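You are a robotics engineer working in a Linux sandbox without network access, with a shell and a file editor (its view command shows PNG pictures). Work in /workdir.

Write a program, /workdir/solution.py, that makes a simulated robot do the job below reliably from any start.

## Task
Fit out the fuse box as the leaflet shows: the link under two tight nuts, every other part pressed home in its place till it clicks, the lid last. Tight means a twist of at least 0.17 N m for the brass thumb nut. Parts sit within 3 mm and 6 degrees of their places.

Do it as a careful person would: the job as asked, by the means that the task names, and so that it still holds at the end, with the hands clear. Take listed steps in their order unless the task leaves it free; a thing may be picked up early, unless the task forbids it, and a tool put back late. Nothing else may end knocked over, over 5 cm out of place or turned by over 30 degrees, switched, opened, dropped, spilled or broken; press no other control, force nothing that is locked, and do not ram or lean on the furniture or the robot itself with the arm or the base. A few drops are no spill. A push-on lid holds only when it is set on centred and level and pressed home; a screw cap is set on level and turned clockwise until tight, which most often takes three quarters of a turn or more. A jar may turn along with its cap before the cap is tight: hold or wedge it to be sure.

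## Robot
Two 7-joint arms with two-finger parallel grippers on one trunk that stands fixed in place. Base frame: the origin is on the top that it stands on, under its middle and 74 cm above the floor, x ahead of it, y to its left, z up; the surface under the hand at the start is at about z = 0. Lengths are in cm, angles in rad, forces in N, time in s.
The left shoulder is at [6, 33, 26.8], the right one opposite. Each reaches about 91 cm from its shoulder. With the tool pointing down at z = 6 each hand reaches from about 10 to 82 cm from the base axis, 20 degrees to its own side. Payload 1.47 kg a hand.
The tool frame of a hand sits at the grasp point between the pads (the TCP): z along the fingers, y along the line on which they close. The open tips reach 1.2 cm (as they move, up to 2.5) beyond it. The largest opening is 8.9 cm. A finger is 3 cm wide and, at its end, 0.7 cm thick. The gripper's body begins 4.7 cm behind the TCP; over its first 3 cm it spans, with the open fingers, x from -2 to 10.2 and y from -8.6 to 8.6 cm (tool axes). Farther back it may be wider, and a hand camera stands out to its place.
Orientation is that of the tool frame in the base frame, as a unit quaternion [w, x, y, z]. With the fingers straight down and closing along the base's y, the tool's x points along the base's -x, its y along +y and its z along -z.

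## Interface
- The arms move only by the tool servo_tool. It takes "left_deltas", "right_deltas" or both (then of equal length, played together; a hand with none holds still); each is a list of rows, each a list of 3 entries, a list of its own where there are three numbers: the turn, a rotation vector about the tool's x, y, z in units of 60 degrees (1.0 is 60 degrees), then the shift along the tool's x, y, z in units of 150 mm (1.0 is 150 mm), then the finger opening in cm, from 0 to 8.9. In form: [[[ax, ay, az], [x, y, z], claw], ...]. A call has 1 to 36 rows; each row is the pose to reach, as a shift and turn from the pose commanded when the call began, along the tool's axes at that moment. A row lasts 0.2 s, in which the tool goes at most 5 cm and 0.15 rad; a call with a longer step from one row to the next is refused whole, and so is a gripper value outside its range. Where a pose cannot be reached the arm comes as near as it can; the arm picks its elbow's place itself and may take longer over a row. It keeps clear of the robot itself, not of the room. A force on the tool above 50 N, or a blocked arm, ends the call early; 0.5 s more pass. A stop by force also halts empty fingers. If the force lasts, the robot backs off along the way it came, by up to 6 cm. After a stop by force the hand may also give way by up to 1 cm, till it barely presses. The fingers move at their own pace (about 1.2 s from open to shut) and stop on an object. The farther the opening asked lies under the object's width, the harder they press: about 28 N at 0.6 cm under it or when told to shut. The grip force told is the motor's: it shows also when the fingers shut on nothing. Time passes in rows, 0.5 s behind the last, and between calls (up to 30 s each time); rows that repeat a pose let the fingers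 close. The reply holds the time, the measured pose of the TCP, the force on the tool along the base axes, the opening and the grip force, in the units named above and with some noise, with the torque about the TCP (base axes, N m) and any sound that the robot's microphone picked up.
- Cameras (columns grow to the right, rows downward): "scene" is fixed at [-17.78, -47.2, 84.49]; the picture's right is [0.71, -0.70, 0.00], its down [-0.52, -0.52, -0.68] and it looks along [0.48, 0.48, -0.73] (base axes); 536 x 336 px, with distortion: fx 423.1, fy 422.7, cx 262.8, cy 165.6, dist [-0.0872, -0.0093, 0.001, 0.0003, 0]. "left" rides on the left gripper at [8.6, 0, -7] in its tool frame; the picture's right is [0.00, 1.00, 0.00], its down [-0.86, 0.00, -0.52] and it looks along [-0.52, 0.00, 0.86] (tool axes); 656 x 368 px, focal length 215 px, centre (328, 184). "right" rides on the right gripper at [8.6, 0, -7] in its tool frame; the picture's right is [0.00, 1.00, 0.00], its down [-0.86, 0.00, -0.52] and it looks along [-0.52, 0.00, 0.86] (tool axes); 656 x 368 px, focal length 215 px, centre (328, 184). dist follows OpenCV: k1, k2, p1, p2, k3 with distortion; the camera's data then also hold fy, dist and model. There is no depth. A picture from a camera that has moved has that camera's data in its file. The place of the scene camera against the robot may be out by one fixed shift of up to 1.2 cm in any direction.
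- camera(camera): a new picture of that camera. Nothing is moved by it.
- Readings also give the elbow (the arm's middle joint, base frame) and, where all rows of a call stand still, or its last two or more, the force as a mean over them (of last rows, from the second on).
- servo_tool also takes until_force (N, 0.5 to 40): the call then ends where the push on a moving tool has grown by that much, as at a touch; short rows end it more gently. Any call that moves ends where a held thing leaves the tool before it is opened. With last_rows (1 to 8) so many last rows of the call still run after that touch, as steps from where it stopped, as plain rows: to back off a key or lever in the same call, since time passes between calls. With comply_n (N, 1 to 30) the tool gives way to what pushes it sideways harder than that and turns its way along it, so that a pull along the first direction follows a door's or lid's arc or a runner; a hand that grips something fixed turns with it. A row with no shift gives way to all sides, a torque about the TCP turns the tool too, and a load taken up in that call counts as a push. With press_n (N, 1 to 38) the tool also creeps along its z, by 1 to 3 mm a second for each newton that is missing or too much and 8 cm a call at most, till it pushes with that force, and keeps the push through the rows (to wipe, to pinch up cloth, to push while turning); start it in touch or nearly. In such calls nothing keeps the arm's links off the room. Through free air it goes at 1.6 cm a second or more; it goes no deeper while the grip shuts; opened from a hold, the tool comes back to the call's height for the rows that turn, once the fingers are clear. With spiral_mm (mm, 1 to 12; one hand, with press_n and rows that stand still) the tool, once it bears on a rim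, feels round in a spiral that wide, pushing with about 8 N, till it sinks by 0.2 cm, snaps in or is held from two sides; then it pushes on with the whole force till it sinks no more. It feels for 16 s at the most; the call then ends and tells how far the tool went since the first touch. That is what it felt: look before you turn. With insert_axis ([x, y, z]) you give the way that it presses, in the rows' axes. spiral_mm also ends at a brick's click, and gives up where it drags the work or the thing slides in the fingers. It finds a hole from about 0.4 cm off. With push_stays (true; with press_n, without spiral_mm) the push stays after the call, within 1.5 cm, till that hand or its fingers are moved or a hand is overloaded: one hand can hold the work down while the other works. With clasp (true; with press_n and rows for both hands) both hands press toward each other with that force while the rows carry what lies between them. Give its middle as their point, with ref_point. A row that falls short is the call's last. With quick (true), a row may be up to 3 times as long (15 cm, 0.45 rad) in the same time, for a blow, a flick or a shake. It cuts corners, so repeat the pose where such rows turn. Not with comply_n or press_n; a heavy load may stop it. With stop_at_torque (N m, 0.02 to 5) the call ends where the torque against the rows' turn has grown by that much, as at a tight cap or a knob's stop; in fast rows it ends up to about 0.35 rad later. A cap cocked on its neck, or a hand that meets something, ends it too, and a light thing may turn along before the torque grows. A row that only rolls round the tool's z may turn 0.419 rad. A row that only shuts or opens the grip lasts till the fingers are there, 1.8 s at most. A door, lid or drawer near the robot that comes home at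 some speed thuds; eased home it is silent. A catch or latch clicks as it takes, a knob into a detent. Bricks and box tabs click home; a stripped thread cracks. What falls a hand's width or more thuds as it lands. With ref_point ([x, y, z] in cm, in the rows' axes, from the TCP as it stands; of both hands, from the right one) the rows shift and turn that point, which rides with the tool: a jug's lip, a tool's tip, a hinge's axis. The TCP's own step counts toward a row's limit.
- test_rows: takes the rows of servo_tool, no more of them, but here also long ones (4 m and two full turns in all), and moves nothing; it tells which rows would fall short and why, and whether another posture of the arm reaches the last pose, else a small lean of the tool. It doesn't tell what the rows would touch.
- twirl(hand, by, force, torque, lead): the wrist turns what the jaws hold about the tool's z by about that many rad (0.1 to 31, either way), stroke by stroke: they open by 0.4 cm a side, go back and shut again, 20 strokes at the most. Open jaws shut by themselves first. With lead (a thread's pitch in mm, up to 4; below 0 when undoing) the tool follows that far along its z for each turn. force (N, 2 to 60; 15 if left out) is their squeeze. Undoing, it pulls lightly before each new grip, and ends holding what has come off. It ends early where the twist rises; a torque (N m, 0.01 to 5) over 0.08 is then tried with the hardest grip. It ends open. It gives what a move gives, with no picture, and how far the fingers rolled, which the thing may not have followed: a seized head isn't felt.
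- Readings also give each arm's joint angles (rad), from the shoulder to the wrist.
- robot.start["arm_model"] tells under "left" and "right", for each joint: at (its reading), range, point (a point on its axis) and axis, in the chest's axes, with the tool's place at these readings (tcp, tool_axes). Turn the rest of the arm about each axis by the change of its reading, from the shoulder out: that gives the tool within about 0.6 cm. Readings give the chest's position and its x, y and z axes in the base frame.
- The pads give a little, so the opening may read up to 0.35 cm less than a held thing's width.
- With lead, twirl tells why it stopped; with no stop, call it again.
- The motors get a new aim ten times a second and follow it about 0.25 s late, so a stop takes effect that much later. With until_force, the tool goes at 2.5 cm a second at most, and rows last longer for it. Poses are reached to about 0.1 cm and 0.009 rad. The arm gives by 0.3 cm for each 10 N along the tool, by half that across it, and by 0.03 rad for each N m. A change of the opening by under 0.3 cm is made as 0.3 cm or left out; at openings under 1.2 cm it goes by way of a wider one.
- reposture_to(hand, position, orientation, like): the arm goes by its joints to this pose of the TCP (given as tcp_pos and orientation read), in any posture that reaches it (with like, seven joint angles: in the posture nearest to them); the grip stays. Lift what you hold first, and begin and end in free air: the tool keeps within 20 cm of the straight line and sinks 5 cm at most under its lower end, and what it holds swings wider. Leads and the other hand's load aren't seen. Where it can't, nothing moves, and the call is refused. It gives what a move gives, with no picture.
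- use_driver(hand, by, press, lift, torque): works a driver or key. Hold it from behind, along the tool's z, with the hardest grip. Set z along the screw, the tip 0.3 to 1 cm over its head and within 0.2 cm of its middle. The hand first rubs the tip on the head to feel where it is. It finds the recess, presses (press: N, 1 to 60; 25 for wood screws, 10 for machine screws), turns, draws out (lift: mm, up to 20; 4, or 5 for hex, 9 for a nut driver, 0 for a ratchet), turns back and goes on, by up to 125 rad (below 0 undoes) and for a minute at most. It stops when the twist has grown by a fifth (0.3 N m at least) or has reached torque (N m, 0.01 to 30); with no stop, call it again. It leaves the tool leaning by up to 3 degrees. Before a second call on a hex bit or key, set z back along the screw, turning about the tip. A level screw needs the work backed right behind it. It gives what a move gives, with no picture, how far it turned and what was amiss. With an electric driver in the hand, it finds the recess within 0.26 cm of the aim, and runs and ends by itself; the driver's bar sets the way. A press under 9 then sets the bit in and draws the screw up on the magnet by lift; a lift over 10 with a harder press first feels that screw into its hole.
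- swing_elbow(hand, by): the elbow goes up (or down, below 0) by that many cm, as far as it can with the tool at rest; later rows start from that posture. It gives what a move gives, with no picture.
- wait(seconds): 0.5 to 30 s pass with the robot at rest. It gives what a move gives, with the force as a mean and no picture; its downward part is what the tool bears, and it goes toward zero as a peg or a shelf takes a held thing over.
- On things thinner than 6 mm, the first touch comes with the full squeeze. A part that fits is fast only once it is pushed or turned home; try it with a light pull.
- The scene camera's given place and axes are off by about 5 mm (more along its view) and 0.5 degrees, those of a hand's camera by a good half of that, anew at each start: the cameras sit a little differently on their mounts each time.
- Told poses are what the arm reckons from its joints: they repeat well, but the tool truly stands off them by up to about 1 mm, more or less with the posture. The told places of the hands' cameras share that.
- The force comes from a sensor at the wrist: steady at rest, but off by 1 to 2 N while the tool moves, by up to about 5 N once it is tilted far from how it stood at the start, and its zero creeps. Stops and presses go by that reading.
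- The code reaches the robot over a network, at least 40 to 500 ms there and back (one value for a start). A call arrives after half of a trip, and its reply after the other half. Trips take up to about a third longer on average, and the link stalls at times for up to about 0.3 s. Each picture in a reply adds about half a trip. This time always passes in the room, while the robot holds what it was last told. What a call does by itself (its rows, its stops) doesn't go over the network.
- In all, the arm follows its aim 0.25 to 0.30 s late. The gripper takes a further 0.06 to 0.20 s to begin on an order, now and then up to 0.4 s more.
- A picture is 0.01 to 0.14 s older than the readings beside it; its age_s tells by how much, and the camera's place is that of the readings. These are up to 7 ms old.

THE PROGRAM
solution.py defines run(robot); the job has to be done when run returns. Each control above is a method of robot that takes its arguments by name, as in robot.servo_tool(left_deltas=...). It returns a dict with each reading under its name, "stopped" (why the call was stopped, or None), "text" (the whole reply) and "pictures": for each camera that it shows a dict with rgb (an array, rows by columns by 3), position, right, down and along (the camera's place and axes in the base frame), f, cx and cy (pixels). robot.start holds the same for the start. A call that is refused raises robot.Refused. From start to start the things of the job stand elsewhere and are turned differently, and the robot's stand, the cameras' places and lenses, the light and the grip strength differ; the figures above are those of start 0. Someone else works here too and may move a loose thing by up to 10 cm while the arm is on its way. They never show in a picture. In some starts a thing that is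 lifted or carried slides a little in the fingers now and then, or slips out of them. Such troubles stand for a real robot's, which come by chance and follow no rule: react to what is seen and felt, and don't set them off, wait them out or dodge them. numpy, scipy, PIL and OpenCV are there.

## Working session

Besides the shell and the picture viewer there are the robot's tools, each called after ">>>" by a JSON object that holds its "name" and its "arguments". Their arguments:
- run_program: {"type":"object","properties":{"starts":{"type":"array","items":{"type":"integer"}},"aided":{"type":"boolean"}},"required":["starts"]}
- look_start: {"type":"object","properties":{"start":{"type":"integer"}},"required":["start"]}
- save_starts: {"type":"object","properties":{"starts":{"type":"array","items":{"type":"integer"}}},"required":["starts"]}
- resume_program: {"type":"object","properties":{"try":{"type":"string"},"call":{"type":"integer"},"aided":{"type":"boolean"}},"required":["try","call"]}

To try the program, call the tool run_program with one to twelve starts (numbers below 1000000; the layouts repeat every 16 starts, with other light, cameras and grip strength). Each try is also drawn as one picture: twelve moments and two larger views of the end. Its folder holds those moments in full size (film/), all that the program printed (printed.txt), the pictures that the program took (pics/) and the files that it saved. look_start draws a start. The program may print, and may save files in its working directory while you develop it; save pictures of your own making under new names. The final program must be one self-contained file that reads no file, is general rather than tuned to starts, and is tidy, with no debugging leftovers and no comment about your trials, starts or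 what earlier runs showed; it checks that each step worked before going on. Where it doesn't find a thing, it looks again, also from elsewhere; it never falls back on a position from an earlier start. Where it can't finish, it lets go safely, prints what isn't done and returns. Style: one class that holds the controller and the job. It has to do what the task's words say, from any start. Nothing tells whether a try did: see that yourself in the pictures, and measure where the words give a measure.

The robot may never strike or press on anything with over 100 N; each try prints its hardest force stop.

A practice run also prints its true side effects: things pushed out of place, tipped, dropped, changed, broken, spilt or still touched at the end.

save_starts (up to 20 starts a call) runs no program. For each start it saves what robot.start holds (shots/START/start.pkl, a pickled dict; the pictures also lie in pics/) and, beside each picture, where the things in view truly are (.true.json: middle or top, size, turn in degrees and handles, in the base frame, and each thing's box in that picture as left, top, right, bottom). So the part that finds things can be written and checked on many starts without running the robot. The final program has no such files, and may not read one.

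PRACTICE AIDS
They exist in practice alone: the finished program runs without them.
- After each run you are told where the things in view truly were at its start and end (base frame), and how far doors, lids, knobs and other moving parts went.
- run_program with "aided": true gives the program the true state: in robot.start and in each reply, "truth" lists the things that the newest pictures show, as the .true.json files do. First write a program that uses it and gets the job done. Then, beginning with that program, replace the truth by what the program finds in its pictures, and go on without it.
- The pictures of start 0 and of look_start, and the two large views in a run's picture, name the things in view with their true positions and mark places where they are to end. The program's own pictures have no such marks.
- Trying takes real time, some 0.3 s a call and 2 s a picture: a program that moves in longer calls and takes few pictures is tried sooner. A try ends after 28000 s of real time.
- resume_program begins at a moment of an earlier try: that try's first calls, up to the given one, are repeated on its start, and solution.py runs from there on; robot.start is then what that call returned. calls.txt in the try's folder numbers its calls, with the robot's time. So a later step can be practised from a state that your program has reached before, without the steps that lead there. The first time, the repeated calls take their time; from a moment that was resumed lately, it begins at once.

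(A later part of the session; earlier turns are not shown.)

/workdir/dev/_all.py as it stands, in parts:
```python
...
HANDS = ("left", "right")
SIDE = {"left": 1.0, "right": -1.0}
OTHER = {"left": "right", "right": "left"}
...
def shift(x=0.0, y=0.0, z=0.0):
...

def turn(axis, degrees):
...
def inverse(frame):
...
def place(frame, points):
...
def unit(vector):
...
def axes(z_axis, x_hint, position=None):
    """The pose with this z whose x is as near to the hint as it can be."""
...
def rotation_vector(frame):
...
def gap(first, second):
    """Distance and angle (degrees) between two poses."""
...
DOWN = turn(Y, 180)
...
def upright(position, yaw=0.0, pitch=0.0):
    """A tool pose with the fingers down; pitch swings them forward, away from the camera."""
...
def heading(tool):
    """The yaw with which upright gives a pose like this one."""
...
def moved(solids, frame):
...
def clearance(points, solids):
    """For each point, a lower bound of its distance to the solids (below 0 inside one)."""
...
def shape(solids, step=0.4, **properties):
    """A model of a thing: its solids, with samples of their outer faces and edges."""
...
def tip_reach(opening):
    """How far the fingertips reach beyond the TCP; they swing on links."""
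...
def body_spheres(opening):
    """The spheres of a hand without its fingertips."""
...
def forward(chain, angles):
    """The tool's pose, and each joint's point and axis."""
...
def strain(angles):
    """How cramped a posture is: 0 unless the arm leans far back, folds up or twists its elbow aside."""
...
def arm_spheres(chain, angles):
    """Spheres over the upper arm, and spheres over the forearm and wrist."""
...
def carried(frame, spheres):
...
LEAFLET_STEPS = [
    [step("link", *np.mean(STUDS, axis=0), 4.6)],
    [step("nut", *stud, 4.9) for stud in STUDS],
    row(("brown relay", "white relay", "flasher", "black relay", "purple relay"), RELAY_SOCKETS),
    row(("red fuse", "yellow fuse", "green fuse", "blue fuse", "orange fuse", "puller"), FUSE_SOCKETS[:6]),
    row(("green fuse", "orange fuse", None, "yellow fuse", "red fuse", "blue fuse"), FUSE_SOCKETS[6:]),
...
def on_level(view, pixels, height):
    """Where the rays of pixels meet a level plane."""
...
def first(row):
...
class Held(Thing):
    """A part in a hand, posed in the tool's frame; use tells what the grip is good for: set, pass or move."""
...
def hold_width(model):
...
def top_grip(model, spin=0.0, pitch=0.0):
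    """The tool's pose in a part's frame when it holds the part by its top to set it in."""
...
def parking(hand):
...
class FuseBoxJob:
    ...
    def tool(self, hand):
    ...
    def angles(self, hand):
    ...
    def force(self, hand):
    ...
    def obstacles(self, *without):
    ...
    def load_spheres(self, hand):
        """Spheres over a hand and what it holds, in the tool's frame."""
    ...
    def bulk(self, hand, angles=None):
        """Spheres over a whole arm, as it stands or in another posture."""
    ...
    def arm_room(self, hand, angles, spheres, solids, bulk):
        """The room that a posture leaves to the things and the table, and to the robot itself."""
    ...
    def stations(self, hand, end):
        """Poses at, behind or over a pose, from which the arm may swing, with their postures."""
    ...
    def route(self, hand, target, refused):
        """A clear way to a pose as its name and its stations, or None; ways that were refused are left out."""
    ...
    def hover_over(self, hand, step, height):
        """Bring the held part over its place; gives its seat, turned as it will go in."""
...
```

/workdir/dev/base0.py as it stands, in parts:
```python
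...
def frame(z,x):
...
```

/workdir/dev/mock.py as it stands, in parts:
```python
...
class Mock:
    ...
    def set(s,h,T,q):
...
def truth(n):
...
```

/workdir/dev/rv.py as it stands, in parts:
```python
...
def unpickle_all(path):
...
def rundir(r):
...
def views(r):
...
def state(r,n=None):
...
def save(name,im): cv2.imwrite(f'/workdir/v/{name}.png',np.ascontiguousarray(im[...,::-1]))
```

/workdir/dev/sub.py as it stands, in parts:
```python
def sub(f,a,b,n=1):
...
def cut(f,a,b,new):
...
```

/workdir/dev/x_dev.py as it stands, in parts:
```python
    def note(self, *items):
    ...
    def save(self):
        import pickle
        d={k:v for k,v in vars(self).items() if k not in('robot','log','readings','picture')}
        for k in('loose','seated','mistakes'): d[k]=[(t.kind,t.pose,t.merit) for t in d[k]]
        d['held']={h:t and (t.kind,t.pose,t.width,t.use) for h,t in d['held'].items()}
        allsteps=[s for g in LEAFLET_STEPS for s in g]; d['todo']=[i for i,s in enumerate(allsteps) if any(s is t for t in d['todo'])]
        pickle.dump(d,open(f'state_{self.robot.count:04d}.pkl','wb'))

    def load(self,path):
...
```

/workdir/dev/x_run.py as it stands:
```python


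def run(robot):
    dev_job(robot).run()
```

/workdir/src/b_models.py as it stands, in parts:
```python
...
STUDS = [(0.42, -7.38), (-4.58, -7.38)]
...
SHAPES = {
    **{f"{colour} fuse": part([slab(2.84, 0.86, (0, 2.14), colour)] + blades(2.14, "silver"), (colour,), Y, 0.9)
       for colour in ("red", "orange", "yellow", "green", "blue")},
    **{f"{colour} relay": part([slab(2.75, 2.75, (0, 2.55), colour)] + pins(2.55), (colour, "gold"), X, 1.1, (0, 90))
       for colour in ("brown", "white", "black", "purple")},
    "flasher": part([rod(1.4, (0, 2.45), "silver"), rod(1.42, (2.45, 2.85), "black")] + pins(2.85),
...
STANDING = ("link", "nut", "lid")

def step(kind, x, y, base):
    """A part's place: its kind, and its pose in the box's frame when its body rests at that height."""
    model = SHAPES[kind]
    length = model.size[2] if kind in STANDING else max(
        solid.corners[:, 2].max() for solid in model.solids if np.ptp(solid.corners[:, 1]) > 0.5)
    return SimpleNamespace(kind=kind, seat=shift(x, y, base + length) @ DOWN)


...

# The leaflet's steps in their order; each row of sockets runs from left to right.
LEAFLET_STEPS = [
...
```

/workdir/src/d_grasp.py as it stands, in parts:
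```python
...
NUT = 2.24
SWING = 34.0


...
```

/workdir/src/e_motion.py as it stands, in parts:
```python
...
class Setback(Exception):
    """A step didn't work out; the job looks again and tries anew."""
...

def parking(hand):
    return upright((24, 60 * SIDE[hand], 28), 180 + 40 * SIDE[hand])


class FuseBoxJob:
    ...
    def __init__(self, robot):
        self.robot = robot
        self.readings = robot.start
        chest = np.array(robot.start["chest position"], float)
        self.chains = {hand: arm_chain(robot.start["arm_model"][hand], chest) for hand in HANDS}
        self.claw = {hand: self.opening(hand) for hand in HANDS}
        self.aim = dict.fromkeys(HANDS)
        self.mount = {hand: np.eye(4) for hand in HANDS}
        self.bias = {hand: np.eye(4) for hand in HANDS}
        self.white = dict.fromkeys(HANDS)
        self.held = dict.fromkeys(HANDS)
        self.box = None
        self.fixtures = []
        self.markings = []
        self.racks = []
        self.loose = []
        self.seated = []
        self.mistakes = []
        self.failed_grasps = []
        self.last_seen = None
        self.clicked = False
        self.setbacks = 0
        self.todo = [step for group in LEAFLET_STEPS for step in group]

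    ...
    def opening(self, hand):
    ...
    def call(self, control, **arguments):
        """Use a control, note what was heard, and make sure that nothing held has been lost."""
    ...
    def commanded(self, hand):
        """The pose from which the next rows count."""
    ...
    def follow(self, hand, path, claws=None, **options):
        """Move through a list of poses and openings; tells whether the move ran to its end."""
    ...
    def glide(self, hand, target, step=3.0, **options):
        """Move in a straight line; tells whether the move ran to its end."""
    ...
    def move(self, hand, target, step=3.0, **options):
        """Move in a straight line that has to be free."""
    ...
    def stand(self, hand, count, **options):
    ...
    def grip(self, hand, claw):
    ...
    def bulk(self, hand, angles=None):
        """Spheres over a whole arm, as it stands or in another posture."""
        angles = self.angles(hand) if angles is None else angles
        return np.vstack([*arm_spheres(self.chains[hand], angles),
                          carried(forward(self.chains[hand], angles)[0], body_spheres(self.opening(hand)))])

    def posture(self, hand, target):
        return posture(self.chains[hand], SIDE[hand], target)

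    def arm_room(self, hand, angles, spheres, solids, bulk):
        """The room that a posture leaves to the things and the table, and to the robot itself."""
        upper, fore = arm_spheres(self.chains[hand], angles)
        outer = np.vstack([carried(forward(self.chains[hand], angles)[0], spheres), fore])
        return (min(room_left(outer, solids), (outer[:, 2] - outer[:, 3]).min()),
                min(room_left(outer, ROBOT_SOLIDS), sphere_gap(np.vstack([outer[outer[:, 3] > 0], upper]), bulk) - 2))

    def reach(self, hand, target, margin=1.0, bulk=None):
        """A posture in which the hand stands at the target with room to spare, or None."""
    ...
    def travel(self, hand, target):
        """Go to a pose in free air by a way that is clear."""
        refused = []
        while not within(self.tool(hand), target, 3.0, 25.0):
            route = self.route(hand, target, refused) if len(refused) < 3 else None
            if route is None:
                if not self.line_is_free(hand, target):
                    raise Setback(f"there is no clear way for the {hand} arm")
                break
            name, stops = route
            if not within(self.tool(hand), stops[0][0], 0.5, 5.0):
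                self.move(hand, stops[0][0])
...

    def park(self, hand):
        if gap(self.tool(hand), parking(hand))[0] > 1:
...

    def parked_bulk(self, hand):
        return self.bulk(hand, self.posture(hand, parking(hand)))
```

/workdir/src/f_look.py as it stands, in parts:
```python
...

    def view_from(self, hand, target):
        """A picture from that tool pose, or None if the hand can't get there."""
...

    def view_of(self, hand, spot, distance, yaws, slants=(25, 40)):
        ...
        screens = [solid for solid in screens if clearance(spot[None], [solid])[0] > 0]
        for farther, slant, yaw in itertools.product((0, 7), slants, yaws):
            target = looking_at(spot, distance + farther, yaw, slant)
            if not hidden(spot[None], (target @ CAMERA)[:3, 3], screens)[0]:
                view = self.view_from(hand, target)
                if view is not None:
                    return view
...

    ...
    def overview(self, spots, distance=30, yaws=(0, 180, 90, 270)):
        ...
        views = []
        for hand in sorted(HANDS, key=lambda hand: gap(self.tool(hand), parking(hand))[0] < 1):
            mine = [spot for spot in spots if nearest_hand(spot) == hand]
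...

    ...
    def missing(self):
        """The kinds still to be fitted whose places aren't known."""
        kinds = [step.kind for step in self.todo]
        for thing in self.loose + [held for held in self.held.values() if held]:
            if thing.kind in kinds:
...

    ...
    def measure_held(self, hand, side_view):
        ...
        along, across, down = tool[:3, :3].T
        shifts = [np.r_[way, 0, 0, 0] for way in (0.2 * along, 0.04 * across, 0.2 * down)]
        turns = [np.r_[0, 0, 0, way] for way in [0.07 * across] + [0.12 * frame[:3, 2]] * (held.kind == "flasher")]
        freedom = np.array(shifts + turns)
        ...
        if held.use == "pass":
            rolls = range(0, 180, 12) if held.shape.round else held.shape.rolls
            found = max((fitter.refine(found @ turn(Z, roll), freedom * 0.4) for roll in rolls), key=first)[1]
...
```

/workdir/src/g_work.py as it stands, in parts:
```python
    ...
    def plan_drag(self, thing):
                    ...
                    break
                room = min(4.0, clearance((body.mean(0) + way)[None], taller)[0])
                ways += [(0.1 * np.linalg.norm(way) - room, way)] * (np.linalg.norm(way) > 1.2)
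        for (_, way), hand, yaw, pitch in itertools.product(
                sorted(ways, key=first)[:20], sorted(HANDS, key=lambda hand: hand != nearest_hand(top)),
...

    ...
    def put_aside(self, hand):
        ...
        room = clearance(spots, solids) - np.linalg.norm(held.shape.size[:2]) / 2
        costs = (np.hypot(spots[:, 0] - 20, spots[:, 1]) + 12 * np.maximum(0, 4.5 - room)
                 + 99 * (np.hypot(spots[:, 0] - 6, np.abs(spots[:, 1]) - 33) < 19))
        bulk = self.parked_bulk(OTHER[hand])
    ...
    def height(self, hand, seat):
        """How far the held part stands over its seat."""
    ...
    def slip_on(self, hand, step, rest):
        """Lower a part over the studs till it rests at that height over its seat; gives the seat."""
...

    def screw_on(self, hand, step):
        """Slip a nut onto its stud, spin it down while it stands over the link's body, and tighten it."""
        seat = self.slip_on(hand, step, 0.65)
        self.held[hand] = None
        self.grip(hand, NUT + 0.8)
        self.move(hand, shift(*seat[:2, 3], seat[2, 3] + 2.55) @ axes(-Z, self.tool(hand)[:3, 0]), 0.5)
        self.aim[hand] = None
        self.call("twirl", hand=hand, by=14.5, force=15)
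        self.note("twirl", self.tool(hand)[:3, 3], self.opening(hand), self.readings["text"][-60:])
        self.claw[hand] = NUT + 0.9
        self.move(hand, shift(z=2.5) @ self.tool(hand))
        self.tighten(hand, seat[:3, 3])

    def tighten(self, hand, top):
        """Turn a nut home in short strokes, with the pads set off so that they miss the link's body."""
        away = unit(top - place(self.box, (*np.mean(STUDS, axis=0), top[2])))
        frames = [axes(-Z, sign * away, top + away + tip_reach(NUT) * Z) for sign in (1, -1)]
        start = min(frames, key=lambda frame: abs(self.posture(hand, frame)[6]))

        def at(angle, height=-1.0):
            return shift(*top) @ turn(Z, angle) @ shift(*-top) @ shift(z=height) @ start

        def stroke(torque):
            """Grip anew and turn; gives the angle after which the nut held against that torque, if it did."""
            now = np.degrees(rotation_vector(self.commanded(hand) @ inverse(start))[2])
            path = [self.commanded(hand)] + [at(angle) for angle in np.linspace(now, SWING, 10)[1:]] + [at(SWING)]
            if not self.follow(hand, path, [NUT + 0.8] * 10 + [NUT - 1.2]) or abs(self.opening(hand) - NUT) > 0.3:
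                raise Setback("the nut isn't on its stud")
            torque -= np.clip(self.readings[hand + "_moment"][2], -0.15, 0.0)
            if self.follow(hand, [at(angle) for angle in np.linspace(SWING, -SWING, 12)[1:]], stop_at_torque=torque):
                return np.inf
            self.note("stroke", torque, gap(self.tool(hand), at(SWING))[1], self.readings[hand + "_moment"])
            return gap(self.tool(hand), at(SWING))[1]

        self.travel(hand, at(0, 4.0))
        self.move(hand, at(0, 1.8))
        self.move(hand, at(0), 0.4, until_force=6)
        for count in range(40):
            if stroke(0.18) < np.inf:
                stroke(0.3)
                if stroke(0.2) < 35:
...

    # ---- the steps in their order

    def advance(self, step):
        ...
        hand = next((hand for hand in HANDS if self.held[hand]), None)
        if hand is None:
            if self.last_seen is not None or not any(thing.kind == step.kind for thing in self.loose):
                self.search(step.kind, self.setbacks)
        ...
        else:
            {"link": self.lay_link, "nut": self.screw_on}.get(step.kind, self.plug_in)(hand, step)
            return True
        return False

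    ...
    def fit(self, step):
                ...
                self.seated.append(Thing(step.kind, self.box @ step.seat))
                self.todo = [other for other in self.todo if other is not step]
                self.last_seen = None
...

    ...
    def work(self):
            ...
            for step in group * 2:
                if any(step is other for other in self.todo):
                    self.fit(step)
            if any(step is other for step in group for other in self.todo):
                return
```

```bash
cd /workdir; W=170 ./lg 026 17 535 9999 | grep -v REFUSED | cut -c1-100 | tail -8; cat > /tmp/p1.py <<'EOF'
from rv import *
np.set_printoptions(precision=2,suppress=True,linewidth=200)
r='026_start17'
cs=unpickle_all(rundir(r)+'/calls.pkl'); j=state(r)
for n,name,k,rd,aim,bias in cs:
    if n in(537,541,560):
        j.readings=rd
        for h in HANDS: print(n,h,j.angles(h),j.tool(h)[:3,3],j.tool(h)[:3,2],j.tool(h)[:3,0], j.arm_room(h,j.angles(h),j.load_spheres(h),j.obstacles(),j.bulk(OTHER[h])))
        print([ (s[:3,3],a) for s,a in j.stations('left',j.tool('left'))])
        print(j.route('left',parking('left'),[]), j.route('right',parking('right'),[]) is not None)
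EOF
./py /tmp/p1.py
```

```text
[535 t1548] pressed -0.19 True
[537 t1551] SETBACK there is no clear way for the left arm
[539 t1556] SETBACK there is no clear way for the left arm
537 left [ 1.35 -1.16 -0.09  3.12 -0.56  0.88 -2.06] [18.98 10.3  17.54] [ 0.42 -0.24 -0.88] [-0.76  0.44 -0.48] (np.float64(8.234645904869115), np.float64(1.1639304483083013))
537 right [ 0.83  0.11  0.2   2.25 -0.1   0.83 -0.47] [29.58  4.71 11.58] [ 0.02 -0.07 -1.  ] [-0.    1.   -0.07] (np.float64(2.53361328801416), np.float64(1.1639304483083008))
[(array([18.98, 10.3 , 17.54]), array([ 1.68, -1.22, -0.41,  3.08, -0.91,  1.1 , -1.82])), (array([17.73, 11.03, 20.17]), array([ 1.37, -1.26,  0.  ,  3.08, -0.44,  1.02, -2.12])), (array([16.07, 11.99, 23.68]), array([ 1.48, -1.33,  0.02,  2.99, -0.41,  1.2 , -2.08])), (array([18.98, 10.3 , 22.54]), array([ 1.29, -1.2 ,  0.02,  3.  , -0.39,  1.  , -2.2 ])), (array([13.99, 13.2 , 28.06]), array([ 1.65, -1.34,  0.02,  2.86, -0.43,  1.41, -1.98])), (array([18.98, 10.3 , 29.54]), array([ 1.31, -1.17,  0.02,  2.8 , -0.36,  1.17, -2.26]))]
None True
541 left [-0.99 -0.53  0.01  2.38  0.01  1.29 -0.29] [23.96 60.01 27.98] [ 0.  0. -1.] [0.77 0.64 0.  ] (np.float64(18.979878519535482), np.float64(20.18428717162402))
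541 right [-0.99 -0.53  0.01  2.38  0.    1.29 -0.29] [ 24.04 -59.98  27.99] [-0. -0. -1.] [ 0.77 -0.64  0.  ] (np.float64(22.836388014799347), np.float64(20.144384416440758))
[(array([23.96, 60.01, 27.98]), array([-0.98, -0.53, -0.  ,  2.38,  0.  ,  1.29, -0.29])), (array([23.96, 60.01, 30.98]), array([-0.98, -0.53, -0.  ,  2.3 ,  0.  ,  1.37, -0.29])), (array([23.95, 60.01, 34.98]), array([-0.98, -0.52, -0.  ,  2.18,  0.  ,  1.48, -0.29])), (array([23.96, 60.01, 32.98]), array([-0.98, -0.53, -0.  ,  2.24,  0.  ,  1.43, -0.29])), (array([23.94, 60.  , 39.98]), array([-0.99, -0.49, -0.  ,  2.01,  0.  ,  1.62, -0.29])), (array([23.96, 60.01, 39.98]), array([-0.98, -0.49, -0.  ,  2.01,  0.  ,  1.62, -0.29]))]
((0, 0), [(array([[ 0.77,  0.64,  0.  , 23.96],
       [ 0.64, -0.77,  0.  , 60.01],
       [ 0.  ,  0.  , -1.  , 27.98],
       [ 0.  ,  0.  ,  0.  ,  1.  ]]), array([-0.99, -0.53,  0.01,  2.38,  0.01,  1.29, -0.29])), (array([[ 0.77,  0.64, -0.  , 24.  ],
       [ 0.64, -0.77, -0.  , 60.  ],
       [-0.  ,  0.  , -1.  , 28.  ],
       [ 0.  ,  0.  ,  0.  ,  1.  ]]), array([-0.98, -0.53,  0.  ,  2.38,  0.  ,  1.29, -0.28]))]) True
```

View /workdir/start0/pics/000_scene.png

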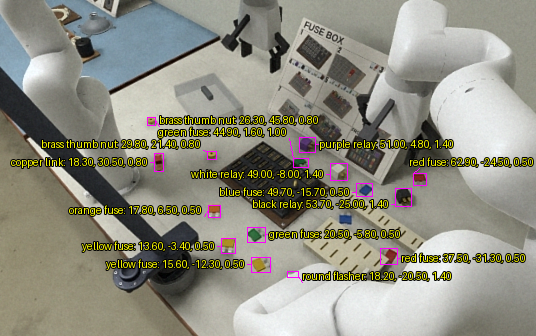

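```bash
cd /workdir; cat > /tmp/p2.py <<'EOF'
from rv import *
np.set_printoptions(precision=1,suppress=True,linewidth=200)
for n in (0,5,9):
    s=pickle.load(open(f'/workdir/shots/{n}/start.pkl','rb'))['pictures']['scene']
    F=axes(s['along'],s['right'],s['position']); v=SimpleNamespace(frame=F,focal=s['f'],centre=np.array([s['cx'],s['cy']]))
    print(on_level(v,[(110,68),(200,35),(85,55),(100,20),(10,110)],0.))
ims=[pickle.load(open(f'/workdir/shots/{n}/start.pkl','rb'))['pictures']['scene']['rgb'] for n in (1,3,4,6,8,11)]
save('m',np.vstack([np.hstack(ims[:3]),np.hstack(ims[3:])]))
for n in range(16):
    from mock import truth
    print(n,[t['centre'] for t in truth(n) if 'box' in t['name']][:1],end=' ')
EOF
./py /tmp/p2.py
```

```text
[[ 32.6  79.1  -0. ]
 [ 68.7  74.2   0. ]
 [ 30.5  92.6   0. ]
 [ 47.5 111.6   0. ]
 [ -1.5  80.9   0. ]]
[[ 13.8  69.5   0. ]
 [ 51.1  65.5   0. ]
 [  9.1  82.3   0. ]
 [ 22.8  99.5   0. ]
 [-22.6  70.9   0. ]]
[[-32.7  84.8   0. ]
 [  7.1 118.6   0. ]
 [-46.4 101.1   0. ]
 [-48.3 150.9   0. ]
 [-63.   53.8   0. ]]
0 [] 1 [] 2 [] 3 [] 4 [] 5 [] 6 [] 7 [] 8 [] 9 [] 10 [] 11 [] 12 [] 13 [] 14 [] 15 [] 
```

View /workdir/v/m.png

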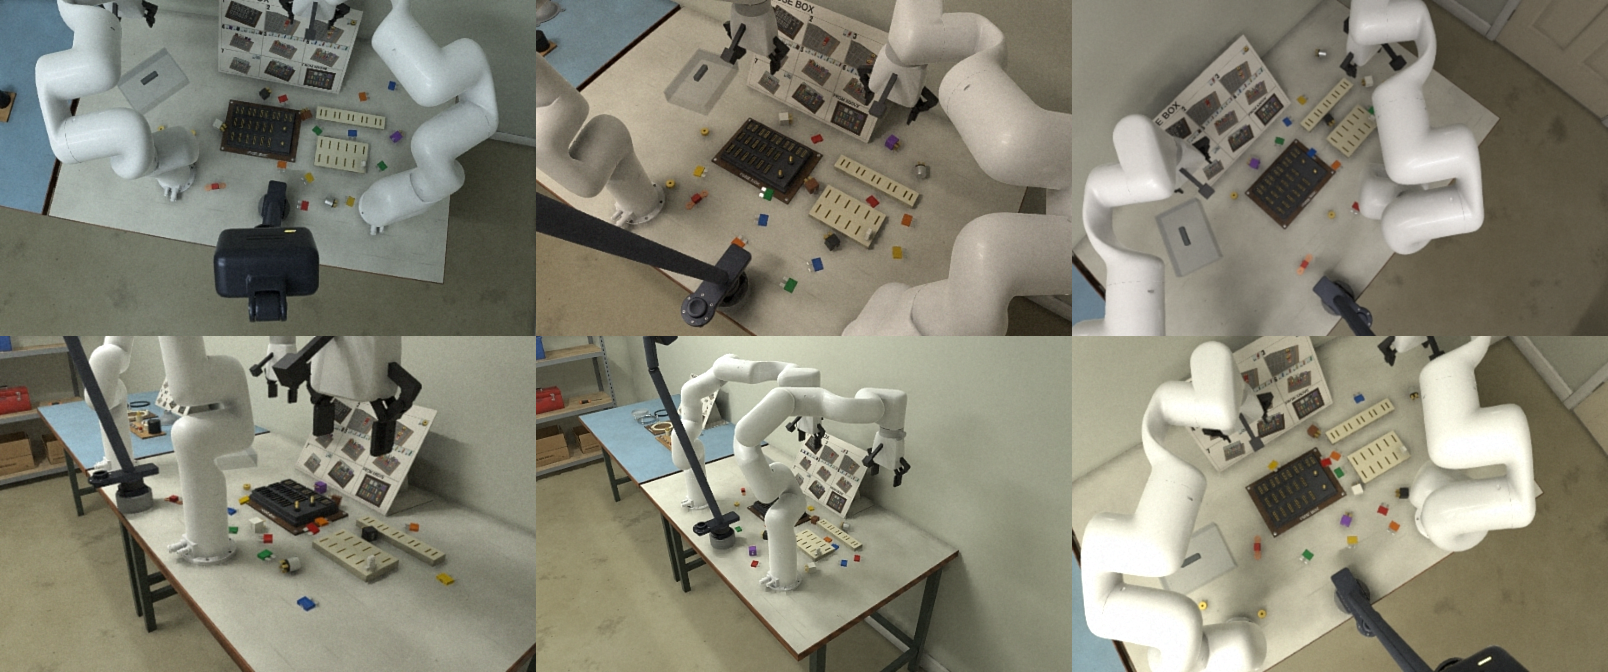

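```bash
cd /workdir; cat > /tmp/d1.py <<'EOF'
from rv import *
np.set_printoptions(precision=3,suppress=True,linewidth=200)
for r in ['025_start0','026_start17','026_start18']:
    cs=unpickle_all(rundir(r)+'/calls.pkl'); j=state(r)
    seq={h:[] for h in HANDS}
    for (n,name,k,rd,_,bias),nx in zip(cs,cs[1:]):
        if name not in('servo_tool','reposture_to'): continue
        h=k.get('hand') or [h for h in HANDS if h+'_deltas' in k][0]
        aim=nx[4][h]; j.readings=rd; j.bias=bias
        if aim is None or n<60 or np.linalg.norm(j.force(h))>1.5: seq[h].append(None); continue
        T=j.tool(h); e=T[:3,3]-aim[:3,3]
        seq[h].append((name,e,np.degrees(rotation_vector(T@inverse(aim))),len(k.get(h+'_deltas',[]))) if np.abs(e).max()<0.5 else None)
    for h in HANDS:
        s=seq[h]
        for nm in('reposture_to','servo_tool'):
            E=np.array([np.r_[x[1],x[2]] for x in s if x and x[0]==nm]); print(r,h,nm,len(E),'mean',E.mean(0),'sd',E.std(0))
        P=np.array([(np.r_[a[1],a[2]],np.r_[b[1],b[2]]) for a,b in zip(s,s[1:]) if a and b and b[0]=='servo_tool' and a[0]=='servo_tool' and b[3]>2])
        print('   autocorr servo-servo',np.array([np.corrcoef(P[:,0,i],P[:,1,i])[0,1] for i in range(6)]))
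        P=np.array([(np.r_[a[1],a[2]],np.r_[b[1],b[2]]) for a,b in zip(s,s[1:]) if a and b and b[0]=='servo_tool' and a[0]!='servo_tool' and b[3]>2])
        print('   autocorr repost-servo',np.array([np.corrcoef(P[:,0,i],P[:,1,i])[0,1] for i in range(6)]))
EOF
./py /tmp/d1.py
```

```text
025_start0 left reposture_to 121 mean [-0.005  0.001 -0.001  0.021 -0.018 -0.007] sd [0.037 0.038 0.034 0.135 0.144 0.138]
025_start0 left servo_tool 187 mean [-0.005  0.007 -0.004 -0.001  0.029 -0.005] sd [0.029 0.034 0.035 0.117 0.119 0.114]
   autocorr servo-servo [ 0.209 -0.041  0.276  0.498  0.672  0.293]
   autocorr repost-servo [ 0.53  -0.354  0.309  0.769  0.544  0.447]
025_start0 right reposture_to 104 mean [ 0.013  0.004 -0.007 -0.006 -0.017 -0.02 ] sd [0.041 0.038 0.034 0.141 0.14  0.151]
025_start0 right servo_tool 220 mean [ 0.02   0.004 -0.006 -0.001  0.021 -0.003] sd [0.042 0.036 0.036 0.114 0.115 0.125]
   autocorr servo-servo [0.351 0.499 0.457 0.365 0.456 0.469]
   autocorr repost-servo [ 0.289 -0.036  0.237  0.536  0.487  0.487]
026_start17 left reposture_to 25 mean [-0.012  0.004  0.01   0.021 -0.035 -0.017] sd [0.032 0.028 0.025 0.148 0.164 0.141]
026_start17 left servo_tool 65 mean [-0.012  0.004 -0.     0.005  0.    -0.025] sd [0.032 0.027 0.029 0.133 0.138 0.132]
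   autocorr servo-servo [ 0.201  0.056 -0.307  0.595  0.386  0.146]
   autocorr repost-servo [0.102 0.179 0.18  0.319 0.459 0.477]
026_start17 right reposture_to 41 mean [-0.005 -0.002  0.003 -0.013 -0.008 -0.034] sd [0.034 0.038 0.03  0.134 0.133 0.135]
026_start17 right servo_tool 141 mean [-0.002  0.001  0.006 -0.01  -0.028  0.012] sd [0.04  0.039 0.038 0.122 0.12  0.28 ]
   autocorr servo-servo [ 0.608  0.045  0.42  -0.102  0.723  0.227]
   autocorr repost-servo [0.012 0.435 0.357 0.236 0.823 0.921]
026_start18 left reposture_to 31 mean [-0.014 -0.004 -0.016  0.008 -0.02  -0.018] sd [0.036 0.042 0.041 0.141 0.131 0.16 ]
026_start18 left servo_tool 64 mean [-0.023  0.01  -0.013 -0.004 -0.03  -0.013] sd [0.037 0.03  0.047 0.116 0.121 0.118]
   autocorr servo-servo [-0.261  0.004  0.512 -0.627  0.037  0.624]
   autocorr repost-servo [-0.15  -0.427  0.681  0.487  0.376  0.708]
026_start18 right reposture_to 31 mean [ 0.01   0.006 -0.001 -0.017 -0.002  0.005] sd [0.058 0.049 0.045 0.12  0.149 0.135]
026_start18 right servo_tool 110 mean [ 0.002 -0.008  0.009  0.01  -0.008 -0.006] sd [0.039 0.036 0.034 0.133 0.124 0.131]
   autocorr servo-servo [0.125 0.524 0.121 0.198 0.833 0.739]
   autocorr repost-servo [ 0.758 -0.585  0.837  0.688  0.768 -0.117]
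```

```bash
cd /workdir; ls runs/026_start17 | grep -v "held_\|state_"; ls runs/026_start17/film; cat > /tmp/f1.py <<'EOF'
from rv import *
np.set_printoptions(precision=2,suppress=True,linewidth=200)
r='026_start17'
cs=unpickle_all(rundir(r)+'/calls.pkl'); j=state(r)
for n,name,k,rd,aim,bias in cs:
    if 485<n<497 and name=='servo_tool':
        h=[h for h in HANDS if h+'_deltas' in k][0]; j.readings=rd; j.bias=bias
        print(n,{a:b for a,b in k.items() if 'delt' not in a and a!='insert_axis'},j.tool(h)[:3,3],j.force(h),rd.get('heard'),rd[h+'_gripper_width'])
for v in unpickle_all(rundir(r)+'/views.pkl')[-3:]:
    print(v['n'],[(t['name'],t['centre'],t['yaw'],t['tilt']) for t in v['truth'] if 'fla' in t['name'] or 'relay' in t['name']])
EOF
./py /tmp/f1.py
```

```text
calls.pkl
calls.txt
film
film.png
log.txt
pics
printed.txt
solution.py
views.pkl
00_0s.png
01_46s.png
02_90s.png
03_142s.png
04_221s.png
05_308s.png
06_489s.png
07_683s.png
08_999s.png
09_1168s.png
10_1365s.png
11_1593s.png
486 {'until_force': 6} [29.71  8.09  9.51] [ 0.1  0.1 -0.4] None 2.74
487 {'until_force': 5} [29.75  8.02  9.13] [0.  0.  0.6] None 2.74
488 {'press_n': 14, 'comply_n': 1.5} [29.78  7.97  9.12] [-1.6 -0.4 13.3] None 2.74
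489 {'press_n': 1, 'comply_n': 1} [29.59  8.22  9.13] [0.  0.1 0.3] None 2.74
490 {} [29.54  8.24  9.7 ] [ 0.  -0.3 -0.4] None 2.74
491 {'until_force': 6} [29.69  8.05  9.44] [ 0.   0.  -0.7] None 2.74
492 {'until_force': 3} [29.67  8.07  9.14] [-0.2  0.   0.2] None 2.74
493 {'press_n': 12, 'spiral_mm': 5} [29.6   7.7   8.02] [ 0.2 -0.6  0.4] snap 2.74
494 {'press_n': 1, 'comply_n': 1} [29.6   7.7   8.02] [ 0.  -0.1  0.3] None 2.74
495 {} [29.6   7.7   8.02] [ 0.1  0.1 -0.1] None 3.49
496 {} [29.58  7.72 12.03] [ 0.2  0.  -0.2] None 3.49
517 [('brown relay', [29.8, 16.0, 4.4], 90.0, 0), ('white relay', [29.7, 12.0, 4.4], 90.0, 2), ('round flasher', [29.7, 8.0, 4.5], 89.0, 0), ('black relay', [20.5, 7.5, 9.1], 55.0, 60), ('purple relay', [30.3, -36.7, 1.4], -45.0, 90)]
529 [('brown relay', [29.8, 16.0, 4.4], 90.0, 0), ('white relay', [29.7, 12.0, 4.4], 90.0, 2), ('round flasher', [29.7, 8.0, 4.5], 89.0, 0), ('black relay', [29.7, 3.9, 7.3], -90.0, 1), ('purple relay', [30.3, -36.7, 1.4], -45.0, 90)]
530 [('brown relay', [29.8, 16.0, 4.4], 90.0, 0), ('white relay', [29.7, 12.0, 4.4], 90.0, 2), ('round flasher', [29.7, 8.0, 4.5], 89.0, 0), ('black relay', [29.7, 3.9, 7.3], -90.0, 1), ('purple relay', [30.3, -36.7, 1.4], -45.0, 90)]
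```

```bash
cd /workdir; cat > /tmp/e1.py <<'EOF'
from sub import *
# steps with identity
cut('b_models.py','def step(kind, x, y, base):','# The leaflet\'s steps','''class Step:
    """A part's place: its kind, and its pose in the box's frame when its body rests at that height."""

    def __init__(self, kind, x, y, base):
        model = SHAPES[kind]
        length = model.size[2] if kind in STANDING else max(
            solid.corners[:, 2].max() for solid in model.solids if np.ptp(solid.corners[:, 1]) > 0.5)
        self.kind, self.seat = kind, shift(x, y, base + length) @ DOWN


def row(kinds, sockets):
    return [Step(kind, *socket, 3.62) for kind, socket in zip(kinds, sockets) if kind]


''')
sub('b_models.py','[step("','[Step("',0)
sub('e_motion.py','upright((24, 60 * SIDE[hand], 28)','upright((24, 66 * SIDE[hand], 30)')
sub('e_motion.py','        self.mistakes = []\n','        self.threaded = {}\n        self.mistakes = []\n')
cut('e_motion.py','        return np.vstack([*arm_spheres(self.chains[hand], angles),','    def posture(self','''        upper, fore = arm_spheres(self.chains[hand], angles)
        tool = forward(self.chains[hand], angles)[0]
        return np.vstack([upper + (0, 0, 0, 3.3), fore, carried(tool, body_spheres(self.opening(hand)))])

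''')
cut('e_motion.py','    def park(self, hand):','    def parked_bulk','''    def is_parked(self, hand):
        return gap(self.tool(hand), parking(hand))[0] < 1

    def park(self, hand):
        """Take an arm out of the way; if the other arm bars its way, that one goes first."""
        if not self.is_parked(hand):
            try:
                self.travel(hand, parking(hand))
            except NoWay:
                self.travel(OTHER[hand], parking(OTHER[hand]))
                self.travel(hand, parking(hand))

''')
sub('e_motion.py','raise Setback(f"there is no clear way','raise NoWay(f"there is no clear way')
sub('e_motion.py','def parking(hand):','''class NoWay(Setback):
    """An arm can't get to a pose from where it is."""


def parking(hand):''')
sub('f_look.py','key=lambda hand: gap(self.tool(hand), parking(hand))[0] < 1)','key=self.is_parked)')
cut('f_look.py','    def view_from(','        try:','''    def view_from(self, hand, target, most_strain=3.0):
        """A picture from that tool pose, or None if the hand can't get there."""
        angles = self.reach(hand, target)
        if angles is None or strain(angles) > most_strain:
            return None
''')
sub('f_look.py','for farther, slant, yaw in itertools.product((0, 7), slants, yaws):','for most_strain, farther, slant, yaw in itertools.product((0.8, 3.0), (0, 7), slants, yaws):')
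sub('f_look.py','''                view = self.view_from(hand, target)
''','''                view = self.view_from(hand, target, most_strain)
''')
sub('f_look.py','kinds = [step.kind for step in self.todo]\n','kinds = [step.kind for step in self.todo if step not in self.threaded]\n')
sub('f_look.py','[0.12 * frame[:3, 2]] * (held.kind == "flasher")]','[0.12 * frame[:3, 2]] * may_roll]')
sub('f_look.py','        shifts = [np.r_[way','        may_roll = held.shape.round and held.use == "pass"\n        shifts = [np.r_[way')
sub('f_look.py','rolls = range(0, 180, 12) if held.shape.round else held.shape.rolls','rolls = range(-84, 85, 12) if may_roll else held.shape.rolls')
sub('g_work.py','''                room = min(4.0, clearance((body.mean(0) + way)[None], taller)[0])
                ways += [(0.1 * np.linalg.norm(way) - room, way)] * (np.linalg.norm(way) > 1.2)
''','''                if np.linalg.norm(way) > 1.2:
                    room = min(4.0, clearance((body.mean(0) + way)[None], taller)[0])
                    ways.append((0.1 * np.linalg.norm(way) - room, way))
''')
sub('g_work.py','''        costs = (np.hypot(spots[:, 0] - 20, spots[:, 1]) + 12 * np.maximum(0, 4.5 - room)
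                 + 99 * (np.hypot(spots[:, 0] - 6, np.abs(spots[:, 1]) - 33) < 19))''','''        costs = (np.hypot(spots[:, 0] - 22, spots[:, 1]) + 12 * np.maximum(0, 4.5 - room)
                 + 5 * np.maximum(0, 27 - np.hypot(spots[:, 0] - 6, np.abs(spots[:, 1]) - 33)))''')
cut('g_work.py','    def screw_on(','    # ---- the steps in their order','''    def screw_on(self, hand, step):
        """Slip a nut onto its stud and spin it down for as long as it stands over the link's body."""
        seat = self.slip_on(hand, step, 0.65)
        self.held[hand], self.threaded[step] = None, hand
        self.grip(hand, NUT + 0.8)
        self.move(hand, shift(*seat[:2, 3], seat[2, 3] + 2.55) @ axes(-Z, self.tool(hand)[:3, 0]), 0.5)
        self.aim[hand] = None
        self.call("twirl", hand=hand, by=14.5, force=15)
        self.note("twirl", self.tool(hand)[:3, 3], self.opening(hand), self.readings["text"][-60:])
        self.claw[hand] = NUT + 0.9
        self.move(hand, shift(z=2.5) @ self.tool(hand))

    def tighten(self, hand, step):
        """Turn a nut home in short strokes, with the pads set off so that they miss the link's body."""
        top = (self.box @ step.seat)[:3, 3]
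        away = unit(top - place(self.box, (*np.mean(STUDS, axis=0), top[2])))
        frames = [axes(-Z, sign * away, away + tip_reach(NUT) * Z) for sign in (1, -1)]
        start = min(frames, key=lambda frame: abs(self.posture(hand, shift(*top) @ frame)[6]))

        def at(angle, height=-1.0):
            return shift(*top) @ turn(Z, angle) @ shift(z=height) @ start

        def twist():
            """The torque on the hand about the stud."""
            return self.readings[hand + "_moment"][2] + np.cross(self.tool(hand)[:3, 3] - top, self.force(hand))[2] / 100

        def centre():
            """Shut pads stand evenly about the stud, which tells where it truly is."""
            tool = self.tool(hand)
            top[:] += 0.4 * tool[:3, 1] * (tool[:3, 1] @ (tool[:3, 3] - top))

        def stroke(swing, **options):
            """Grip anew and turn from that angle to its opposite; tells whether the turn ran to its end."""
            now = np.degrees(rotation_vector(self.commanded(hand) @ inverse(start))[2])
            path = [self.commanded(hand)] + [at(angle) for angle in np.linspace(now, swing, 10)[1:]] + [at(swing)]
            if not self.follow(hand, path, [NUT + 0.8] * 10 + [NUT - 1.2]) or self.opening(hand) > NUT + 0.3:
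                raise Setback("the fingers don't close on the nut")
            if self.opening(hand) < NUT - 0.5:
                del self.threaded[step]
                self.last_seen = top
                raise Setback("the nut isn't on its stud")
            centre()
            return self.follow(hand, [at(angle) for angle in np.linspace(swing, -swing, 12)[1:]], **options)

        def holds():
            """Whether the nut stands up to short, firm strokes."""
            for least in (0.1, 0.15, TIGHT):
                stroke(12)
                self.note("firm", twist() - zero, self.force(hand), self.opening(hand), top - (self.box @ step.seat)[:3, 3])
                if twist() - zero < least:
                    return False
            return True

        self.park(OTHER[hand])
        self.claw[hand] = NUT + 0.9
        self.travel(hand, at(0, 4.0))
        self.move(hand, at(0, 1.8))
        self.move(hand, at(0), 0.4, until_force=6)
        self.stand(hand, 4)
        zero = twist()
        for count in range(45):
            free = stroke(SWING, stop_at_torque=0.17)
            self.note("stroke", free, twist() - zero, self.force(hand), self.opening(hand), top - (self.box @ step.seat)[:3, 3])
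            if free and twist() - zero < 0.12:
                centre()
            elif holds():
                break
        else:
            raise Setback("the nut doesn't get tight")
        self.grip(hand, NUT + 0.8)
        self.move(hand, at(0, 1.2))
        self.grip(hand, 0.0)
        self.glide(hand, at(0, -0.5), 0.15, until_force=4)
        proud = self.tool(hand)[2, 3] - tip_reach(0.0) - top[2]
        self.note("top", count, proud)
        self.move(hand, at(0, 5.0))
        if proud > 0.18:
            raise Setback("the nut has jammed above the link")

''')
sub('d_grasp.py','SWING = 34.0\n','SWING = 32.0\nTIGHT = 0.2\n')
sub('g_work.py','''        if hand is None:
            if self.last_seen''','''        if step in self.threaded:
            self.tighten(self.threaded[step], step)
            return True
        if hand is None:
            if self.last_seen''')
sub('g_work.py','''        else:
            {"link": self.lay_link, "nut": self.screw_on}.get(step.kind, self.plug_in)(hand, step)
''','''        elif step.kind == "nut":
            self.screw_on(hand, step)
        else:
            (self.lay_link if step.kind == "link" else self.plug_in)(hand, step)
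''')
sub('g_work.py','self.todo = [other for other in self.todo if other is not step]','self.todo.remove(step)')
sub('g_work.py','if any(step is other for other in self.todo):','if step in self.todo:')
sub('g_work.py','if any(step is other for step in group for other in self.todo):','if any(step in self.todo for step in group):')
sub('/workdir/dev/x_dev.py',"if k not in('robot','log','readings','picture')","if k not in('robot','log','readings','picture','threaded')")
EOF
./py /tmp/e1.py && ./mk dev/x_dev.py dev/x_run.py; cat dev/lib.py; grep -n "\] \* (" src/*.py
```

```text
2088 solution.py
import sys,glob,json,pickle,time,numpy as np,cv2
sys.path.insert(0,'/workdir/dev')
from mont import mont
np.set_printoptions(precision=3,suppress=True,linewidth=200)
_src=''.join(open(f).read() for f in sorted(glob.glob('/workdir/src/*.py')))
open('/workdir/dev/_all.py','w').write(_src)
from _all import *
def load_pic(path):
    p=json.load(open(path[:-4]+'.json')); p['rgb']=np.ascontiguousarray(cv2.imread(path)[...,::-1]); return p
def view_of(path,hand,opening=8.9):
    p=load_pic(path); told=axes(p['along'],p['right'],p['position'])
    v=make_view(p,hand,told@inverse(CAMERA),opening); return v
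def fat(d,white=None):
    v=SimpleNamespace(**d); v.maps={}
    v.open=np.ones(v.rgb.shape[:2],np.float32); paint(v.open,v,moved(hand_solids(v.opening)[:-1],v.tool),0.0,grow=9)
    if white is not None: v.tone=v.rgb/white[v.hand]
    return v
def wire(im,v,solids,col=(255,0,255),k=1):
    for s in solids:
        n=len(s.corners)//2
        for a,b in [(i,(i+1)%n) for i in range(n)]+[(n+i,n+(i+1)%n) for i in range(n)]+([] if s.smooth else [(i,n+i) for i in range(n)]):
            p=project(v,np.linspace(s.corners[a],s.corners[b],12)); p=p[p[:,0]>-900]
            if len(p)>1: cv2.polylines(im,[np.round(((p+.5)*k-.5).clip(-3000,3000)*16).astype(np.int32)],False,col,1,cv2.LINE_AA,4)
    return im
def crop(v,p,r=3.2,size=120,im=None):
    c=project(v,p); d=np.linalg.norm(np.array(p)-v.frame[:3,3]); R=r/d*v.focal
    g=np.linspace(-R,R,size); px=np.stack(np.meshgrid(c[0]+g,c[1]+g),-1).astype(np.float32)
    return cv2.remap(v.rgb if im is None else im,px,None,cv2.INTER_CUBIC)
src/d_fit.py:91:            face_weights = faces[:, 6] * (unit(eye - faces[:, :3]) * faces[:, 3:6]).sum(1) * (self.layers >= 0)
src/f_look.py:130:        fresh = max((examine(kind, views, self.scenery(), target.middle, guesses=[target.pose] * (kind == target.kind))
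src/g_work.py:343:            top[:] += 0.4 * tool[:3, 1] * (tool[:3, 1] @ (tool[:3, 3] - top))
```

```bash
cd /workdir; cat > /tmp/p3.py <<'EOF'
from rv import *
from mock import *
print(sorted({t['name'] for t in truth(0)}|{t['name'] for t in truth(1)}))
print([t for t in truth(1) if 'red fuse' in t['name']][:1])
EOF
./py /tmp/p3.py; cat dev/survey_test.py; ls runs | tr '\n' ' '
```

```text
['black relay', 'blue fuse', 'brass thumb nut', 'brown relay', 'copper link', 'green fuse', 'orange fuse', 'purple relay', 'red fuse', 'round flasher', 'white relay', 'yellow fuse']
[{'name': 'red fuse', 'centre': [2.6, -9.0, 0.5], 'size': [0.9, 2.9, 3.4], 'yaw': 88.0, 'tilt': 90, 'foot_top_z': [0.0, 0.9]}]
from ds import *
from mock import truth
ALL=[k for k in SHAPES for _ in range(2 if k=='nut' or k.endswith(' fuse') else 1)]
for s in map(int,sys.argv[1:]):
    D=load(s); vs=[fat(d,D['white']) for d in D['survey']+D['cal'][::2]]; B=D['box']; t0=time.time()
    known=moved(BOX_SOLIDS+[WALL],B)+ROBOT_SOLIDS; o=[]
    for (m,P),reach in zip(RACKS+[LEAFLET],((6,8),(6,8),(5,15))):
        Q=locate_fixture(m,B@P,vs,known,reach); d=inverse(B)@Q@inverse(P)@shift(*P[:3,3]); o.append((d[:2,3]-P[:2,3]).round(1).tolist()+[np.degrees(rotation_vector(d)[2]).round(1).item()])
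        known=known+moved(m.solids if m is not LEAFLET[0] else [LEAFLET_STAND],Q)
    t1=time.time()
    grid=level_grid(shift((B[0,3]+33)/2,B[1,3]),(B[0,3]+39)/2,55,.4)
    F=detect(vs,known,ALL,grid); T={(t['name'],tuple(t['centre'])):t for t in truth(s)+[t for t,_ in D['close']]}
    print('start',s,o,'%.0f %.0f'%(t1-t0,time.time()-t1),len(F))
    def err(f): return min([np.linalg.norm(f.middle-t['centre']) for t in T.values() if kind_of(t['name'])==f.kind],default=9)
    print('  ',' | '.join(f'{f.kind} {f.edges:.2f} {f.colour:.2f} e{err(f):.2f}' for f in F))
    print('   rest',' | '.join(f'{f.kind} {f.edges:.2f} {f.colour:.2f} e{err(f):.1f}' for f in sorted(detect.tried,key=lambda f:-f.merit) if not any(f is g for g in F) and err(f)>.5 and f.merit>.07))
    pickle.dump([(f.kind,f.pose) for f in F],open(f'dev/found{s}.pkl','wb'))
002_start0 003_start0 004_start0 005_start0 006_start0 007_start0 008_start0 009_start3 010_start3 011_start0 012_start10 012_start3 012_start6 012_start7 013_start0 014_start0 015_start0 016_start0 017_start0 018_start0 019_start0 020_start0 021_start0 022_start0 023_start0 024_start0 025_start0 026_start17 026_start18 
```

```bash
cd /workdir; cat > /tmp/p4.py <<'EOF'
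from rv import *
from mock import *
np.set_printoptions(precision=1,suppress=True,linewidth=200)
steps=[s for g in LEAFLET_STEPS for s in g]
for bx,by in [(25,8),(25,-27),(25,23),(30,0),(35,-27),(35,23)]:
    j=state('025_start0',60); D=shift(bx,by)@inverse(j.box); j.box=D@j.box; j.fixtures=moved(j.fixtures,D); j.loose=[]; j.note=lambda *a:0
    j.mount={h:np.eye(4) for h in HANDS}; j.bias={h:np.eye(4) for h in HANDS}
    j.picture=lambda h: 'v'
    out=[]
    for hand in HANDS:
        o=''
        for s in [steps[i] for i in (0,1,2,3,7,8,13,14,18,19)]:
            for h in HANDS: j.robot.set(h,parking(h),j.posture(h,parking(h)))
            j.readings=j.robot.r; j.aim=dict.fromkeys(HANDS)
            m=SHAPES[s.kind]; j.held={hand:Held(s.kind,inverse(top_grip(m)),hold_width(m),'set'),OTHER[hand]:None}
            j.robot.r[hand+'_gripper_width']=hold_width(m); j.claw[hand]=hold_width(m)
            got=[]
            j.measure_held=lambda h,v: got.append((strain(j.angles(OTHER[h])),(heading(j.tool(OTHER[h]))-heading(j.tool(h))+180)%360-180))
            try:
                j.hover_over(hand,s,3.0); o+=f' {s.kind.split()[-1][:4]}:{strain(j.angles(hand)):.1f}'+('/%.1f@%d'%got[0] if got else '/NONE')
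            except Setback as e: o+=f' {s.kind.split()[-1][:4]}:FAIL({str(e)[:18]})'
        print(bx,by,hand[0],o)
EOF
time ./py /tmp/p4.py
```

```text
Traceback (most recent call last):
  File "/tmp/p4.py", line 6, in <module>
    j=state('025_start0',60); D=shift(bx,by)@inverse(j.box); j.box=D@j.box; j.fixtures=moved(j.fixtures,D); j.loose=[]; j.note=lambda *a:0
  File "/workdir/dev/rv.py", line 20, in state
    fs=sorted(glob.glob(rundir(r)+'/state_*.pkl')); f=fs[-1] if n is None else [f for f in fs if int(f[-8:-4])<=n][-1]
                                                                               ~~~~~~~~~~~~~~~~~~~~~~~~~~~~~~~~~~~^^^^
IndexError: list index out of range

real	0m1.166s
user	0m0.892s
sys	0m0.075s
```

```bash
cd /workdir; sed -i "s/state('025_start0',60)/state('026_start18',60)/" /tmp/p4.py; time ./py /tmp/p4.py
```

```text
25 8 l  link:0.0/NONE nut:0.0/NONE nut:0.0/NONE rela:0.0/0.0@-59 rela:0.0/0.0@60 fuse:0.1/0.0@-125 pull:0.0/0.0@-90 fuse:1.1/0.0@-90 fuse:0.0/0.0@-60 lid:0.0/0.0@60
25 8 r  link:0.0/NONE nut:0.0/NONE nut:0.0/NONE rela:0.0/0.0@-60 rela:0.0/0.0@-60 fuse:0.0/0.7@90 pull:0.0/0.0@60 fuse:0.0/0.0@60 fuse:0.0/0.0@60 lid:0.0/0.0@-60
25 -27 l  link:FAIL(the left hand can') nut:FAIL(the left hand can') nut:FAIL(the left hand can') rela:0.0/0.0@60 rela:0.0/0.0@60 fuse:0.0/0.5@-90 pull:FAIL(the left hand can') fuse:0.0/0.0@-60 fuse:FAIL(the left hand can') lid:0.0/0.0@60
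MOCK short right 0.024538092755207
25 -27 r  link:FAIL(the right hand can) nut:1.7/NONE nut:FAIL(the right hand can) rela:0.0/0.0@-60 rela:0.5/0.0@-160 fuse:0.3/0.0@125 pull:3.2/0.0@90 fuse:FAIL(the right hand can) fuse:FAIL(the right hand can) lid:1.8/0.0@-60
25 23 l  link:0.3/NONE nut:0.0/NONE nut:0.7/NONE rela:0.5/0.0@60 rela:0.0/0.0@-59 fuse:3.6/0.0@-90 pull:0.6/0.0@-125 fuse:FAIL(the left hand can') fuse:3.2/0.0@-90 lid:1.0/0.0@60
25 23 r  link:0.0/NONE nut:0.0/NONE nut:0.0/NONE rela:0.0/0.0@-60 rela:0.0/0.0@-60 fuse:FAIL(the right hand can) pull:0.0/0.3@90 fuse:FAIL(the right hand can) fuse:0.0/0.0@60 lid:0.0/0.0@-60
30 0 l  link:0.0/NONE nut:0.0/NONE nut:0.0/NONE rela:0.0/0.0@-59 rela:0.0/0.0@60 fuse:0.0/0.0@-125 pull:0.0/0.0@-90 fuse:0.0/0.4@-125 fuse:0.0/0.0@-60 lid:0.0/0.0@60
30 0 r  link:0.0/NONE nut:0.0/NONE nut:0.0/NONE rela:0.0/0.0@-60 rela:0.0/0.0@60 fuse:0.0/0.0@90 pull:0.0/0.0@90 fuse:0.0/0.0@60 fuse:0.0/0.1@90 lid:0.0/0.0@-60
35 -27 l  link:FAIL(the left hand can') nut:FAIL(the left hand can') nut:0.0/NONE rela:0.0/0.0@60 rela:FAIL(the left hand can') fuse:0.0/0.0@-90 pull:0.0/0.6@-125 fuse:0.0/0.0@-90 fuse:0.0/0.0@-90 lid:0.0/0.0@60
35 -27 r  link:0.0/NONE nut:0.0/NONE nut:0.2/NONE rela:0.0/0.0@60 rela:0.0/0.0@-160 fuse:0.0/0.0@125 pull:0.0/0.0@125 fuse:0.0/0.0@125 fuse:0.2/0.0@125 lid:0.0/0.0@60
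35 23 l  link:0.0/NONE nut:0.0/0.0@-160 nut:0.0/NONE rela:0.0/NONE rela:0.0/0.0@-59 fuse:0.0/0.0@-125 pull:0.0/0.0@-125 fuse:0.3/0.0@-90 fuse:0.0/0.0@-125 lid:0.0/0.0@-59
35 23 r  link:0.0/NONE nut:0.0/NONE nut:0.0/NONE rela:FAIL(the right hand can) rela:0.0/0.0@-60 fuse:0.0/0.0@125 pull:0.0/0.0@90 fuse:0.0/0.5@125 fuse:0.0/0.0@90 lid:0.0/0.0@-60
real	0m45.932s
user	0m44.950s
sys	0m0.136s
```

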